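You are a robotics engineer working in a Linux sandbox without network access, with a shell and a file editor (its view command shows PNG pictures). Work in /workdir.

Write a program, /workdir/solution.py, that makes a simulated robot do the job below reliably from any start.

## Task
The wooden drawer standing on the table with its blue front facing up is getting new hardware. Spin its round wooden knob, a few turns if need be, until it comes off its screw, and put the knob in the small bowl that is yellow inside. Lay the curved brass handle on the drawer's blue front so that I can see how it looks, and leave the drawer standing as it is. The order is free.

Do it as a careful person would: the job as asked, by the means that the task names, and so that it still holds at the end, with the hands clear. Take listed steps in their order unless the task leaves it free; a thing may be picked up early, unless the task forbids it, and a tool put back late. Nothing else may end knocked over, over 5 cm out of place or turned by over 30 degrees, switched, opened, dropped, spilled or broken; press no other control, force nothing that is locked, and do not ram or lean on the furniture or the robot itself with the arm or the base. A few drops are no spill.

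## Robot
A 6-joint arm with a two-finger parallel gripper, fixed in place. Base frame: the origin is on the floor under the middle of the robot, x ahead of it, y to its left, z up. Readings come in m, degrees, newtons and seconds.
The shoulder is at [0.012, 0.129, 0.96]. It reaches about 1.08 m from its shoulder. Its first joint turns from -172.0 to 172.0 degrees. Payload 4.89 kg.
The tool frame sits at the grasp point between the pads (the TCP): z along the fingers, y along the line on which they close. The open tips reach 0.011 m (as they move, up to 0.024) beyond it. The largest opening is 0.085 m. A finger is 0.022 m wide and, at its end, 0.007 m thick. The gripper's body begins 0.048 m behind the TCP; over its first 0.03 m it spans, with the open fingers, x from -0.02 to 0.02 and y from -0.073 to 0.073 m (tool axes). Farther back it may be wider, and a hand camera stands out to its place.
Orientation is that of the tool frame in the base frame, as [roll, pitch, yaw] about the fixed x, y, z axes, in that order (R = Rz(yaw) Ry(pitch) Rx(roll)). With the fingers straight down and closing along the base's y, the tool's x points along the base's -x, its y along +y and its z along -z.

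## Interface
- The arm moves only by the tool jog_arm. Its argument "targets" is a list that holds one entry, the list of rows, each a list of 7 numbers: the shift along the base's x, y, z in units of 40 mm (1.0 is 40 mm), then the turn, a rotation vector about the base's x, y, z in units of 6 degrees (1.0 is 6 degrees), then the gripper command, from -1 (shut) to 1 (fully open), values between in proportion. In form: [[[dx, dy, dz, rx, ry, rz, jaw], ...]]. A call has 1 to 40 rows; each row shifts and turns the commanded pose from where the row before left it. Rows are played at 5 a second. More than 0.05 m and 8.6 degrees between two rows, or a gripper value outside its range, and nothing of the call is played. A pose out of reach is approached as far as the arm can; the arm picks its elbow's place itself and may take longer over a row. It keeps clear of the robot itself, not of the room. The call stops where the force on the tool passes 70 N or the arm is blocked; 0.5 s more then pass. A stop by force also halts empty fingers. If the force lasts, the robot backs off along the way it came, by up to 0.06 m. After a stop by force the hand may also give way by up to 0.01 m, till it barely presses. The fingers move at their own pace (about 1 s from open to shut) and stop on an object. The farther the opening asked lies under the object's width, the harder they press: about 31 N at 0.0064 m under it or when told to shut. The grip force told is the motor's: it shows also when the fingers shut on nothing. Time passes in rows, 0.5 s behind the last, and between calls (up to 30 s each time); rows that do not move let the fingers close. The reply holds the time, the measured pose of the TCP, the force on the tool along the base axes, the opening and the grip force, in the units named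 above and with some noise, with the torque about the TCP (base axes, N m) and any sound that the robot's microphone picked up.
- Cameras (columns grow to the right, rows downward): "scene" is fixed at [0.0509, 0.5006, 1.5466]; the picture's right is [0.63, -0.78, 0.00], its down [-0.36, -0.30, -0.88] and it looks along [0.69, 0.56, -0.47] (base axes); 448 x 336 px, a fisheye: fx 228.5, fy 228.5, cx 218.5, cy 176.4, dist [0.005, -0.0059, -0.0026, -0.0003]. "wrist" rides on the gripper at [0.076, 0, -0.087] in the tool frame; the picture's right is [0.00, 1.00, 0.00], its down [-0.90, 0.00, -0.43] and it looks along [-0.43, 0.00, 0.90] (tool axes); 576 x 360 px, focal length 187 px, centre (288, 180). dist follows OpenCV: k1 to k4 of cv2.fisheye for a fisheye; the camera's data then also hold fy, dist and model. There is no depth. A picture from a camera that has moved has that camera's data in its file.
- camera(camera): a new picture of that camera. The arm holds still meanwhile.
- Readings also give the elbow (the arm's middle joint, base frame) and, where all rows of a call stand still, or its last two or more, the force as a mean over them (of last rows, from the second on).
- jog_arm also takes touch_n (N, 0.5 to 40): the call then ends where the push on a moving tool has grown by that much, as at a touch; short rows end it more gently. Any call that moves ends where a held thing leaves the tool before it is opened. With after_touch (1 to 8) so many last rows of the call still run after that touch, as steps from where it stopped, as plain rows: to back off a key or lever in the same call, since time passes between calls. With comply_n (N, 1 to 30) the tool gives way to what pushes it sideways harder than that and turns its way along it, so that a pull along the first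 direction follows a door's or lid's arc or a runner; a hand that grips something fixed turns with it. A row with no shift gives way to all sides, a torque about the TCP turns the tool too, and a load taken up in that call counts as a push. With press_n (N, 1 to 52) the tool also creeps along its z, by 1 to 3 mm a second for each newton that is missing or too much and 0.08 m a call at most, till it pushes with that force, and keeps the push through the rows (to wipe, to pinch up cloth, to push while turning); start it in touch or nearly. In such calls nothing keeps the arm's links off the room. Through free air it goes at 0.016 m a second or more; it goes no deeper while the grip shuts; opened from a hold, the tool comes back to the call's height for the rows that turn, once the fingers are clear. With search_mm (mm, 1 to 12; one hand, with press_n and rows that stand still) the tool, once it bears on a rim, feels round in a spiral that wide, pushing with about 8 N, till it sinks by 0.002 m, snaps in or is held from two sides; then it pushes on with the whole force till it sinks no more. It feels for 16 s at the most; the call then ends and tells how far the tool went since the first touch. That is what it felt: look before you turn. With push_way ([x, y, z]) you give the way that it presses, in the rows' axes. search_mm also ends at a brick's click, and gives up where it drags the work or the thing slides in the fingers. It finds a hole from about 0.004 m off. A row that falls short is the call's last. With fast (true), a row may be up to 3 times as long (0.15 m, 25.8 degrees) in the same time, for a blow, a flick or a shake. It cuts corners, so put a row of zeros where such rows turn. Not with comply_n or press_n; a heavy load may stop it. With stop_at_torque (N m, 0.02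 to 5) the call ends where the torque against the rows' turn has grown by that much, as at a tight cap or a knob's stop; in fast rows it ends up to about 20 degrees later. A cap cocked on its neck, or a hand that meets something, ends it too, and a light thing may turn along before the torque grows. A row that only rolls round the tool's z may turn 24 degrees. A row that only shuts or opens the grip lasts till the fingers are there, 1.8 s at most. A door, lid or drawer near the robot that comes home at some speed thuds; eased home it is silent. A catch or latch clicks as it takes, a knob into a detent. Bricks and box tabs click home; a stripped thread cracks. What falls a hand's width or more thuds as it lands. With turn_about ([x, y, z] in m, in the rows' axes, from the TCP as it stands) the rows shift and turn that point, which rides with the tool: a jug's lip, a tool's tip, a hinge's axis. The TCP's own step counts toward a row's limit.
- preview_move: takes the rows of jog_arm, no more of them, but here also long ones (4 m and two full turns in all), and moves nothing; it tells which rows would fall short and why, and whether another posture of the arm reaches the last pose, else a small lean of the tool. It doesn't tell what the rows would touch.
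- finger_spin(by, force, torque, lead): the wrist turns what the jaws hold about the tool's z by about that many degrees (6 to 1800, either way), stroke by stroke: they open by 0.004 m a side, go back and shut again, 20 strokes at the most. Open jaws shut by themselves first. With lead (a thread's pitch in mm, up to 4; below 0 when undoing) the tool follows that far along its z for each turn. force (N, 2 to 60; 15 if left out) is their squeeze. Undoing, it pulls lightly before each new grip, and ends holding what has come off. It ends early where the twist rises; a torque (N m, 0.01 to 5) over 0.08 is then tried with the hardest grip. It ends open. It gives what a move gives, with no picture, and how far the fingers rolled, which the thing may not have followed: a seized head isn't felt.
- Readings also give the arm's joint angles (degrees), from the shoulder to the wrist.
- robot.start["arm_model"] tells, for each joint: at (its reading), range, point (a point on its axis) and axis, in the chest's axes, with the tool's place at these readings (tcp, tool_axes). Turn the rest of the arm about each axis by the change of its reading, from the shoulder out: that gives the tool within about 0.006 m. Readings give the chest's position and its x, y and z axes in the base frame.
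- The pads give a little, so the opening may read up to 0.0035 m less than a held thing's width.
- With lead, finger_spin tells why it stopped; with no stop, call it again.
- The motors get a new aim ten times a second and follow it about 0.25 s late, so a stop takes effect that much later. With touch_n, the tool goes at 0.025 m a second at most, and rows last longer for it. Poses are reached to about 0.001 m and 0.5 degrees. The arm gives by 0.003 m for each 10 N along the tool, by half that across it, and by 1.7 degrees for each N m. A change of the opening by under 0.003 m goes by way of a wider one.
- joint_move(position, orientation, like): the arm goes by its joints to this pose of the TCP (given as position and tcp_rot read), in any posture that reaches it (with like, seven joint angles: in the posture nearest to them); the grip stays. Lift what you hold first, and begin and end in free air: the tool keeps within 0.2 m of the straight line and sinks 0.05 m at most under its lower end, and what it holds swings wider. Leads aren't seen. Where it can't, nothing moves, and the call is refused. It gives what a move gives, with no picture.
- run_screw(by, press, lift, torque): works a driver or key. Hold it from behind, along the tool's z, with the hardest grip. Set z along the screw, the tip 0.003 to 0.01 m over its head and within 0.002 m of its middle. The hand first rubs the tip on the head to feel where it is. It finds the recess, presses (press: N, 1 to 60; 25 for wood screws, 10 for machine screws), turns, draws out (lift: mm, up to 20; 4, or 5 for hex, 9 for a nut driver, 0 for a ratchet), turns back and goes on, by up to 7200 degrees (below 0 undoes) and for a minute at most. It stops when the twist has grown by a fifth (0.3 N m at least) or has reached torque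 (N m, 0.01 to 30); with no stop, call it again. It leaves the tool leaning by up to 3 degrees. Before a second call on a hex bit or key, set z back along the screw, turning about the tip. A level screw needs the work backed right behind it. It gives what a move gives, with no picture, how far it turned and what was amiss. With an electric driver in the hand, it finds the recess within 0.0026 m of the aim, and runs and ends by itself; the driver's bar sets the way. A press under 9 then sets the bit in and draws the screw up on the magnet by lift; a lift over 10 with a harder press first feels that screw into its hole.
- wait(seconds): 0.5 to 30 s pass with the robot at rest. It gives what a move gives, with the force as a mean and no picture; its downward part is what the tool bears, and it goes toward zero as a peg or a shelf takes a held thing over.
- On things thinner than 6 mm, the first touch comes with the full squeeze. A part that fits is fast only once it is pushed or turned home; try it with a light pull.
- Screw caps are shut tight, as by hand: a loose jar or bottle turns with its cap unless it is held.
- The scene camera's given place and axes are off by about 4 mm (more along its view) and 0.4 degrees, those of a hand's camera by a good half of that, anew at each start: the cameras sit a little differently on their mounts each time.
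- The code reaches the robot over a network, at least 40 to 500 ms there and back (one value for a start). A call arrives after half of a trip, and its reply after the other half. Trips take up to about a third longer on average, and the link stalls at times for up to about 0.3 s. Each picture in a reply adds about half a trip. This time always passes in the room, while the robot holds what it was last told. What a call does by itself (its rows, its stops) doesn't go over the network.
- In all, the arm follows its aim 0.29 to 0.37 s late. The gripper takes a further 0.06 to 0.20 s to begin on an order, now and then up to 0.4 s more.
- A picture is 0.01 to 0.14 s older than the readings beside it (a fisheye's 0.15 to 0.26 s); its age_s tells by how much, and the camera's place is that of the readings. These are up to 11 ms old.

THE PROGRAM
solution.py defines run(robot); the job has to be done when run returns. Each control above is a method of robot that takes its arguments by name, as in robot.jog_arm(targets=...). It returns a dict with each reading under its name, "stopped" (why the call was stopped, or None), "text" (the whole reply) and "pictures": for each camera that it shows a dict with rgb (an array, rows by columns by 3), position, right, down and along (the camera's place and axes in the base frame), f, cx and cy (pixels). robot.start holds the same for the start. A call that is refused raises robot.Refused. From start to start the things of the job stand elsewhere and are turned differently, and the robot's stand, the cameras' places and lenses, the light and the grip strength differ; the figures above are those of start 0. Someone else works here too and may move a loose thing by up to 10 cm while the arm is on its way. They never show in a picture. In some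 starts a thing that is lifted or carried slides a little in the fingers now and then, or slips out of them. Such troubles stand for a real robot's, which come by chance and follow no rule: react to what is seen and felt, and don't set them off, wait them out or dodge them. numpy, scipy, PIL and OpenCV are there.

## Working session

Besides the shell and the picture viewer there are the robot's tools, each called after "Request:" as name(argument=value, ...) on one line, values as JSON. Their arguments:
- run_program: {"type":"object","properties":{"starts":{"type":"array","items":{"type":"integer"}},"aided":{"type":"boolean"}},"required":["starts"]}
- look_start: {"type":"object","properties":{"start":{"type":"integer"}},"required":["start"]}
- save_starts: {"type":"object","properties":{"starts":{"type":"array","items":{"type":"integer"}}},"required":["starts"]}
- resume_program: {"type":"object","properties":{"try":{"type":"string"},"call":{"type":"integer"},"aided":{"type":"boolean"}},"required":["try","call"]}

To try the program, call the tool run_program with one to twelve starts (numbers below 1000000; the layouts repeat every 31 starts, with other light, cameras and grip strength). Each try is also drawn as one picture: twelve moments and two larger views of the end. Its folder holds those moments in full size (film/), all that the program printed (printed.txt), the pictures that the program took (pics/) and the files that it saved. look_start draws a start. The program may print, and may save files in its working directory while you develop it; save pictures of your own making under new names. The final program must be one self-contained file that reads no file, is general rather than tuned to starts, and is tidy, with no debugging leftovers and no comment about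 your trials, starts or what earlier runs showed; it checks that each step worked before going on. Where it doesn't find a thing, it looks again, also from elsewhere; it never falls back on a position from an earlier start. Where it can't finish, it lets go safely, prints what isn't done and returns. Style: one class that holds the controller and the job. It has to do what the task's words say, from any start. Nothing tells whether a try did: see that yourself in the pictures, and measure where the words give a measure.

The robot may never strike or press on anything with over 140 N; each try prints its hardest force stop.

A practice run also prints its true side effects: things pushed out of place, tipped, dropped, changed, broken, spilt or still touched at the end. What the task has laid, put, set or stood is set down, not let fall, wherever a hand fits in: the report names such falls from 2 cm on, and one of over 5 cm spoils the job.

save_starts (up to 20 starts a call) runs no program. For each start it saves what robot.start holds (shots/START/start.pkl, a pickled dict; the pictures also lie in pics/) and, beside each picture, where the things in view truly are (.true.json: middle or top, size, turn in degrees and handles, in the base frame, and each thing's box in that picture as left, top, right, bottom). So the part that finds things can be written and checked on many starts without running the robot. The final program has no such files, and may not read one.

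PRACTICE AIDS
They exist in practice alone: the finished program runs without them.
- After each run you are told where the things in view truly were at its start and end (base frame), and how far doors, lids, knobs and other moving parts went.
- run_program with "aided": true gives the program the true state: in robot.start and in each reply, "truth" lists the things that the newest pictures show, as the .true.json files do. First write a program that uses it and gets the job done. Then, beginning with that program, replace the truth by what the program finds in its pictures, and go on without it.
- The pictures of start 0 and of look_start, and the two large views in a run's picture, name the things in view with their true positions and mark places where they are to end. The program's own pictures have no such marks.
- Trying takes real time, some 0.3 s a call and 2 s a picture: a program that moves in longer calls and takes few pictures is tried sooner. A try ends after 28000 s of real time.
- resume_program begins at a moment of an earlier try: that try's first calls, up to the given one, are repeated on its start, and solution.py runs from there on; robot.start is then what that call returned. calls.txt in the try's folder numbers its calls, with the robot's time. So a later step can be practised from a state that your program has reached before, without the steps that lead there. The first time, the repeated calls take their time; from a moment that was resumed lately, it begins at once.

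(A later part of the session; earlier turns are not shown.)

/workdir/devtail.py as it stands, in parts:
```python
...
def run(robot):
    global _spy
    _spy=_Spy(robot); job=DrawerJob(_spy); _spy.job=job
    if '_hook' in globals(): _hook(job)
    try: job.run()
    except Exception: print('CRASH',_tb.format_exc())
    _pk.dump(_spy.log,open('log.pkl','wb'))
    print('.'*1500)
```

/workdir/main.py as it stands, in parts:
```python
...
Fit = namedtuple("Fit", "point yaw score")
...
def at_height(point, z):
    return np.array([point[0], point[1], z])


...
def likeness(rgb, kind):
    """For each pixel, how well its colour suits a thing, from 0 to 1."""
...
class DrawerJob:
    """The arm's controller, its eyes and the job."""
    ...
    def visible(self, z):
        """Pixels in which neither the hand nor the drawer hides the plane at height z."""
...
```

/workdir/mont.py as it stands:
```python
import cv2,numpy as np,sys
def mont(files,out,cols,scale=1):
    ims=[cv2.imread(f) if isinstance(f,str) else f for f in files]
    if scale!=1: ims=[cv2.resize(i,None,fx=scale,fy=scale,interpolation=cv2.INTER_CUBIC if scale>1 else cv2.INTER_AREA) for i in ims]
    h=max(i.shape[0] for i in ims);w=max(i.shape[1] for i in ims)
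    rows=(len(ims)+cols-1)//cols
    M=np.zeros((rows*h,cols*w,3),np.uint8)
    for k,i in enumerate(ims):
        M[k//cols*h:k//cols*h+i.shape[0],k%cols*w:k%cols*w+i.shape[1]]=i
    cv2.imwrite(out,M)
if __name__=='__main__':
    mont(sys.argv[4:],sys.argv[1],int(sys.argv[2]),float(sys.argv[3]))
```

```bash
cd /workdir; sed -i "s/print('.'\*1500)/print('END')/" devtail.py; cut -c1-230 runs/007_start13/printed.txt | grep -v '^\.\.\.'
```

```text
1 jog_arm 19  t=5 [0.3517, 0.6884, 1.2423] [ 180.   20. -113.] q 52.3 -11.0 F [0.7, 0.0, -0.1] w 0.0854 0.1  
2 camera #0
   fit front [0.5932 0.5412 0.96  ] 68.0 score 0.76 ('err', array([-4.8, -7.8]), -113.0)
3 jog_arm 8  t=8 [0.5647, 0.5134, 1.1449] [ 180.   12. -134.] q 65.6 -11.5 F [-1.2, -0.3, 0.2] w 0.0854 0.0  
4 camera #1
   fit front [0.5913 0.5444 0.96  ] 67.1 score 0.88 ('err', array([-6.7, -4.6]), -113.0)
   fit bowl [0.4513 0.6894 0.805 ] 0.0 score 0.90 ('err', array([-5.7, -5.6]), -51.0)
   fit handle [0.9075 0.2497 0.7648] 339.2 score 0.69 ('err', array([ -3.5, -10.3]), -19.0)
5 jog_arm 14  t=12 [0.5921, 0.5439, 1.0401] [-180.    0.  -54.] q 55.3 -90.1 F [0.0, 1.0, -0.2] w 0.0854 0.0  
6 camera #2
   fit knob [0.5976 0.5446 0.982 ] 0.0 score 0.85 ('err', array([-0.4, -4.4]), -113.0)
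7 jog_arm 26  t=19 [0.5918, 0.5439, 1.0405] [-180.    0.  126.] q 55.1 89.9 F [0.0, -0.1, -0.2] w 0.0854 0.0  
8 camera #3
   fit knob [0.595  0.5516 0.982 ] 0.0 score 0.79 ('err', array([-3. ,  2.6]), -113.0)
9 jog_arm 1  t=21 [0.5918, 0.5439, 1.0406] [-180.    0.  126.] q 55.1 89.8 F [0.1, 0.8, -0.4] w 0.0604 0.0  
10 jog_arm 1  t=22 [0.5964, 0.5478, 1.0223] [-180.    0.  126.] q 55.8 89.8 F [0.4, -0.3, 0.7] w 0.0604 0.0  
11 jog_arm 7 4 t=24 [0.5963, 0.5484, 0.9922] [-180.    0.  126.] q 59.4 89.9 F [-0.1, 1.0, 0.8] w 0.0604 0.1  
12 camera #4
   fit knob [0.5963 0.5489 0.982 ] 0.0 score 0.71 ('err', array([-1.7, -0.1]), -113.0)
13 finger_spin   t=96 [0.5963, 0.549, 0.9963] [180.   0.   5.] q 58.1 -149.4 F [0.1, 0.7, 0.6] w 0.0481 0.1 ['fingers rolled: -960.0', 'strokes: 6'] 
14 finger_spin   t=161 [0.5967, 0.5491, 0.9984] [180.  -0.   5.] q 58.4 -149.2 F [-0.1, -0.7, 0.3] w 0.0481 0.1 ['fingers rolled: -720.0', 'strokes: 5'] 
   TRUTH knob [0.596, 0.549, 0.979] -> [0.596, 0.549, 0.985] -52.0 0
15 finger_spin   t=209 [0.5962, 0.5486, 1.0059] [-180.   -0.    5.] q 58.3 -149.4 F [-0.8, -0.1, -0.5] w 0.0325 32.6 ['fingers rolled: -540.0', 'strokes: 4', 'stopped: it has come off its thread and is still held'] 
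16 jog_arm 1  t=210 [0.5962, 0.5486, 1.0059] [-180.   -0.    5.] q 58.3 -149.4 F [0.0, 1.8, -0.6] w 0.0325 32.7  
17 jog_arm 2  t=212 [0.5962, 0.5486, 1.0059] [-180.   -0.    5.] q 58.3 -149.4 F [-0.8, 0.5, -0.5] w 0.0325 33.2  
18 jog_arm 6  t=214 [0.5965, 0.5484, 1.0406] [-180.   -0.    5.] q 53.8 -149.4 F [-0.1, 0.6, 0.5] w 0.0325 32.6  ('LOAD', array([ -1.,   1., -21.]), 0)
19 jog_arm 30  t=221 [0.4511, 0.6903, 0.8786] [ 180.    0. -120.] q 62.1 -9.7 F [-0.7, -1.2, -0.5] w 0.0325 33.1  ('LOAD', array([ -0.,   1., -22.]), 1)
20 camera #5
   fit bowl [0.4555 0.6924 0.805 ] 0.0 score 0.93 ('err', array([-1.5, -2.6]), -51.0)
21 jog_arm 13 5 t=225 [0.4557, 0.6922, 0.8154] [ 180.    0. -120.] q 64.1 -9.9 F [-0.5, 0.3, -1.2] w 0.0325 32.9  ('LOAD', array([  0.,   1., -21.]), 1)
22 jog_arm 29 2 t=228 [0.4551, 0.6922, 0.8032] [ 180.    0. -120.] q 64.7 -9.8 F [-0.3, -0.2, 0.0] w 0.0325 32.8 ["stopped in row 15: the force on the tool changed by as much as was asked; the commanded pose now lies on the row's 
23 jog_arm 1  t=230 [0.455, 0.6922, 0.8031] [-180.   -0. -120.] q 64.3 -9.7 F [1.2, 0.2, 0.0] w 0.0445 0.1  
24 jog_arm 7  t=232 [0.4553, 0.6922, 0.8789] [-180.   -0. -120.] q 60.7 -9.7 F [-0.3, 0.5, 0.6] w 0.0453 0.0  
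25 jog_arm 1  t=234 [0.4553, 0.6922, 0.8788] [-180.   -0. -120.] q 60.7 -9.7 F [-0.4, 0.2, 0.0] w 0.0852 0.1  
26 jog_arm 22  t=239 [0.8682, 0.2381, 1.0571] [ 180.    8. -164.] q 39.6 -9.3 F [0.3, 0.3, -0.5] w 0.0852 0.0  
27 camera #6
   fit handle [0.9075 0.2569 0.7648] 340.8 score 0.73 ('err', array([-3.5, -3.1]), -19.0)
28 jog_arm 1  t=241 [0.8682, 0.2381, 1.0571] [ 180.    8. -164.] q 39.7 -9.4 F [-0.6, -0.6, -0.4] w 0.0699 0.0  
29 jog_arm 6  t=244 [0.9126, 0.2729, 0.8543] [-180.   -0.  161.] q 25.4 28.4 F [-0.6, 0.1, -0.5] w 0.0699 0.1  
30 camera #7
   fit handle [0.9093 0.2574 0.7648] 340.8 score 0.86 ('err', array([-1.7, -2.6]), -19.0)
31 jog_arm 1  t=246 [0.9126, 0.2729, 0.8544] [180.   0. 161.] q 25.6 28.3 F [-0.6, 0.0, -0.1] w 0.0264 0.1  
32 jog_arm 2  t=247 [0.9156, 0.2739, 0.8239] [180.   0. 161.] q 26.6 28.4 F [0.5, 0.4, -0.7] w 0.0264 0.0  
33 jog_arm 5 5 t=249 [0.9143, 0.2737, 0.8003] [-180.   -0.  161.] q 27.9 28.4 F [-0.5, 0.2, 0.1] w 0.0264 0.1  
34 jog_arm 25 2 t=254 [0.9141, 0.2729, 0.784] [-180.   -0.  161.] q 29.0 28.3 F [0.8, 0.5, 0.3] w 0.0264 0.1 ["stopped in row 20: the force on the tool changed by as much as was asked; the commanded pose now lies on the row's line
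35 jog_arm 1  t=255 [0.914, 0.2731, 0.784] [-180.   -0.  161.] q 29.0 28.4 F [-0.2, -0.2, 1.5] w 0.0264 0.1  
36 jog_arm 1  t=257 [0.9138, 0.273, 0.7844] [180.   0. 161.] q 30.3 28.3 F [-0.2, -0.2, 0.6] w 0.0096 33.0  
37 jog_arm 2  t=258 [0.9138, 0.273, 0.7844] [180.   0. 161.] q 30.3 28.3 F [-0.3, -0.8, 1.8] w 0.0096 33.2  
38 jog_arm 9  t=261 [0.914, 0.2729, 0.8546] [180.   0. 161.] q 24.9 28.3 F [0.4, -0.5, -1.4] w 0.0096 33.0  ('LOAD', array([ -3., -14., -20.]), 0)
39 jog_arm 24  t=266 [0.5424, 0.4984, 1.0536] [-180.   -1. -113.] q 69.3 -32.2 F [0.6, -1.3, -0.1] w 0.0096 33.0  ('LOAD', array([ 14.,  -4., -20.]), 1)
40 camera #8
   fit front [0.598  0.5351 0.96  ] 61.8 score 0.62 ('err', array([  1. , -13.9]), -113.0)
41 jog_arm 4  t=269 [0.5636, 0.5169, 1.1462] [-180.   12. -134.] q 65.1 -11.0 F [0.0, -0.3, 0.4] w 0.0096 32.6  ('LOAD', array([ 14.,  -6., -18.]), 12)
42 camera #9
   fit front [0.5932 0.5463 0.96  ] 67.1 score 0.82 ('err', array([-3.8, -2.7]), -113.0)
43 jog_arm 7  t=271 [0.544, 0.5011, 1.054] [-180.   -0. -113.] q 68.8 -32.3 F [-1.1, 0.6, -1.4] w 0.0096 32.7  ('LOAD', array([ 14.,  -4., -19.]), 0)
44 camera #10
   fit front [0.5967 0.5345 0.96  ] 62.7 score 0.64 ('err', array([ -0.3, -14.5]), -113.0)
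45 jog_arm 4  t=274 [0.5649, 0.5173, 1.1453] [ 180.   12. -134.] q 64.7 -11.4 F [0.1, -1.0, -1.4] w 0.0096 33.0  ('LOAD', array([ 14.,  -6., -18.]), 12)
46 camera #11
   fit front [0.5932 0.5451 0.96  ] 67.1 score 0.82 ('err', array([-3.8, -3.9]), -113.0)
47 jog_arm 4  t=276 [0.5447, 0.5008, 1.0535] [-180.   -0. -113.] q 68.8 -32.1 F [-0.4, -0.2, -0.3] w 0.0096 32.5  ('LOAD', array([ 13.,  -4., -20.]), 0)
48 camera #12
   fit front [0.5967 0.5332 0.96  ] 61.8 score 0.63 ('err', array([ -0.3, -15.8]), -113.0)
49 jog_arm 4  t=278 [0.5651, 0.5157, 1.1472] [-180.   12. -134.] q 65.0 -11.2 F [0.3, 0.1, -1.0] w 0.0096 32.6  ('LOAD', array([ 14.,  -6., -19.]), 12)
50 camera #13
   fit front [0.5932 0.5463 0.96  ] 67.1 score 0.82 ('err', array([-3.8, -2.7]), -113.0)
51 jog_arm 9  t=282 [0.5443, 0.5014, 1.0536] [-180.   -0. -113.] q 68.4 -32.1 F [-0.4, 0.4, -0.4] w 0.0096 32.7  ('LOAD', array([ 14.,  -4., -20.]), 1)
52 camera #14
   fit front [0.5967 0.5332 0.96  ] 61.8 score 0.65 ('err', array([ -0.3, -15.8]), -113.0)
53 jog_arm 3  t=284 [0.5731, 0.5465, 1.0343] [-180.   -0. -118.] q 58.9 -25.5 F [-0.3, 0.3, -0.4] w 0.0096 32.2  ('LOAD', array([ 13.,  -5., -19.]), 1)
54 jog_arm 7 5 t=286 [0.5714, 0.5448, 0.9999] [-180.   -0. -118.] q 63.4 -25.0 F [0.0, -0.4, -0.8] w 0.0096 32.6  ('LOAD', array([ 14.,  -6., -19.]), 1)
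55 jog_arm 24 2 t=290 [0.5716, 0.5448, 0.9846] [-180.   -0. -118.] q 64.5 -25.1 F [0.5, 0.1, 0.6] w 0.0096 32.6 ["stopped in row 18: the force on the tool changed by as much as was asked; the commanded pose now lies on the row's l
56 jog_arm 1  t=292 [0.5716, 0.5448, 0.9846] [-180.   -0. -118.] q 64.5 -25.1 F [0.0, -0.4, 0.4] w 0.0223 0.0  
57 jog_arm 6  t=294 [0.5715, 0.5449, 1.0546] [-180.   -0. -118.] q 56.2 -25.1 F [-0.3, -0.9, -1.4] w 0.0223 0.0  
58 jog_arm 1  t=296 [0.5714, 0.5449, 1.0544] [-180.   -0. -118.] q 56.2 -25.1 F [0.4, 0.0, 0.2] w 0.0853 0.1  
59 jog_arm 3  t=297 [0.5686, 0.5049, 1.1461] [ 180.   12. -135.] q 66.1 -11.4 F [-0.1, -0.8, 0.4] w 0.0853 0.1  
60 camera #15
   fit front [0.5935 0.546  0.96  ] 67.1 score 0.87 ('err', array([-3.5, -3. ]), -113.0)
   fit handle [0.5845 0.5361 0.9648] 60.8 score 0.88 ('err', array([-0.5, -2.9]), 62.0)
```

View /workdir/runs/007_start13/film.png

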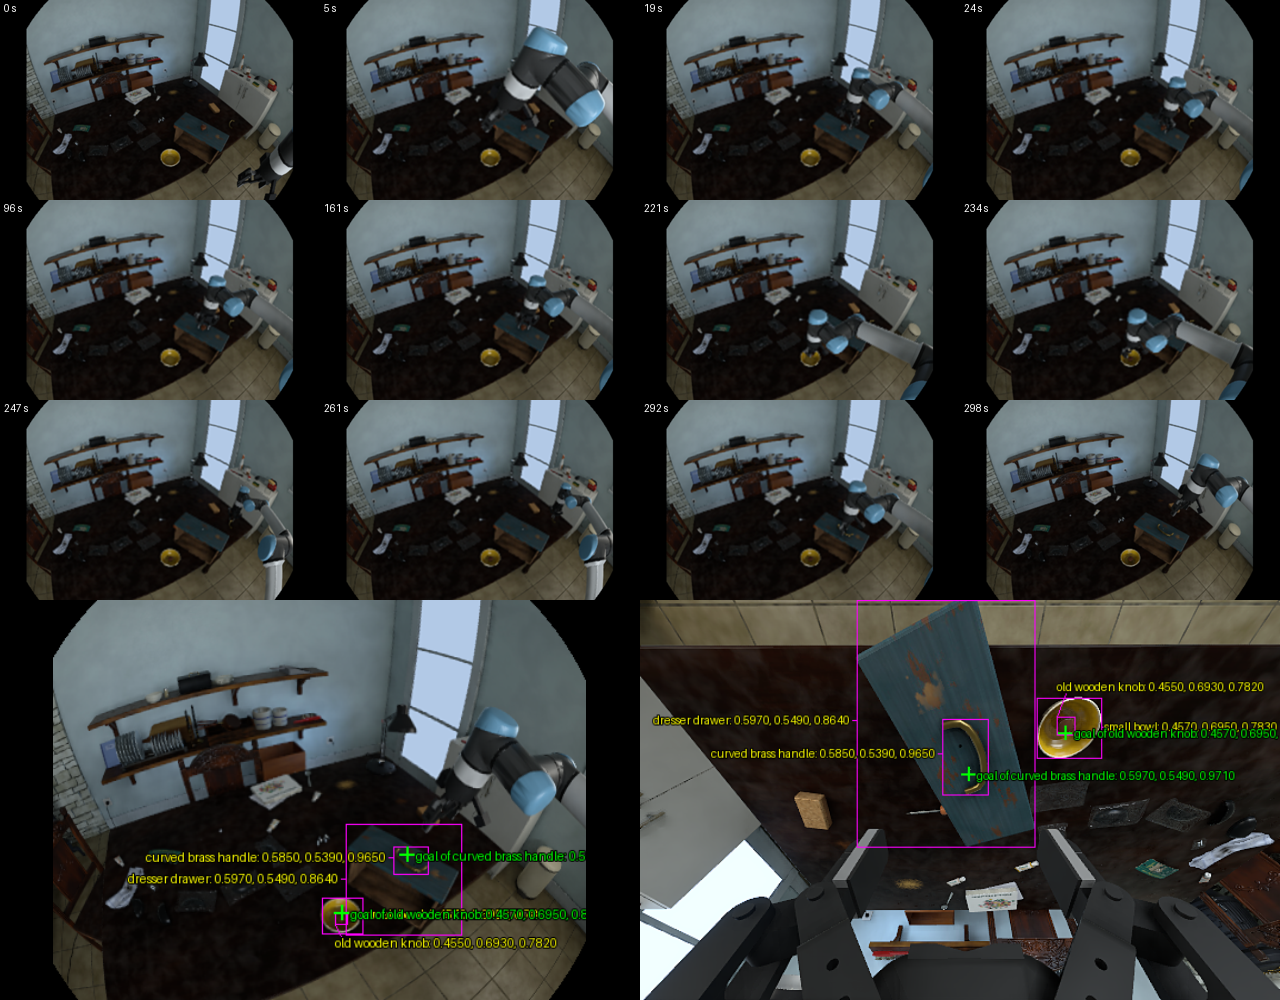

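```bash
cd /workdir; cat > replay.py <<'E'
import pickle,numpy as np,cv2,importlib,main as M
def load(run): return pickle.load(open(f'runs/{run}/log.pkl','rb'))
class _R: start=pickle.load(open('shots/0/start.pkl','rb'))
def job(entry,load=None,drawer=False):
    n,c,t,l=entry; j=M.DrawerJob(_R); j.state=l; j.picture=c; j.load=load
    if drawer: j.drawer=M.Fit(M.at_height(t['drawer']['centre'],M.FRONT_Z),t['drawer']['yaw'],1)
    return j
def panel(j,kind,z,rgb=None):
    im=j.picture['rgb'][...,::-1].copy(); v=j.visible(z)
    f=(M.likeness(j.picture['rgb'],kind)*255).astype(np.uint8); f=cv2.cvtColor(f,cv2.COLOR_GRAY2BGR); f[v<0.5]=(0,0,120)
    return [im,f]
E
python3 -c "
from replay import *
from mont import mont
ims=[]
for r,k in(('007_start13',8),('007_start1',9),('007_start2',11)):
    ims+=panel(job(load(r)[k],'handle'),'front',0.96)
mont(ims,'v/a.png',2)
"; grep -h "fit front" runs/007_start{1,2}/printed.txt
```

```text
   fit front [0.6645 1.2773 0.96  ] 42.9 score 0.62 ('err', array([-16.5, 780.3]), -128.0)
   fit front [0.6723 0.4957 0.96  ] 52.0 score 0.88 ('err', array([-8.7, -1.3]), -128.0)
   fit front [0.6755 0.497  0.96  ] 52.0 score 0.90 ('err', array([-5.5, -0. ]), -128.0)
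   fit front [0.6839 0.4938 0.96  ] 47.6 score 0.69 ('err', array([ 2.9, -4.2]), -128.0)
   fit front [0.6791 0.4999 0.96  ] 52.0 score 0.90 ('err', array([-1.9,  1.9]), -128.0)
   fit front [0.6573 0.5455 0.96  ] 168.0 score 0.86 ('err', array([ 0.3, -1.5]), -12.0)
   fit front [0.6592 0.541  0.96  ] 168.4 score 0.90 ('err', array([ 2.2, -6. ]), -12.0)
   fit front [0.6787 0.5423 0.96  ] 166.7 score 0.66 ('err', array([22.7, -3.7]), -12.0)
   fit front [0.6969 0.5375 0.96  ] 168.4 score 0.62 ('err', array([40.9, -8.5]), -12.0)
   fit front [0.6576 0.5436 0.96  ] 168.0 score 0.82 ('err', array([ 1.6, -2.4]), -12.0)
   fit front [0.6483 0.549  0.96  ] 169.2 score 0.72 ('err', array([-7.7,  3. ]), -12.0)
   fit front [0.6582 0.5442 0.96  ] 168.8 score 0.90 ('err', array([ 2.2, -1.8]), -12.0)
```

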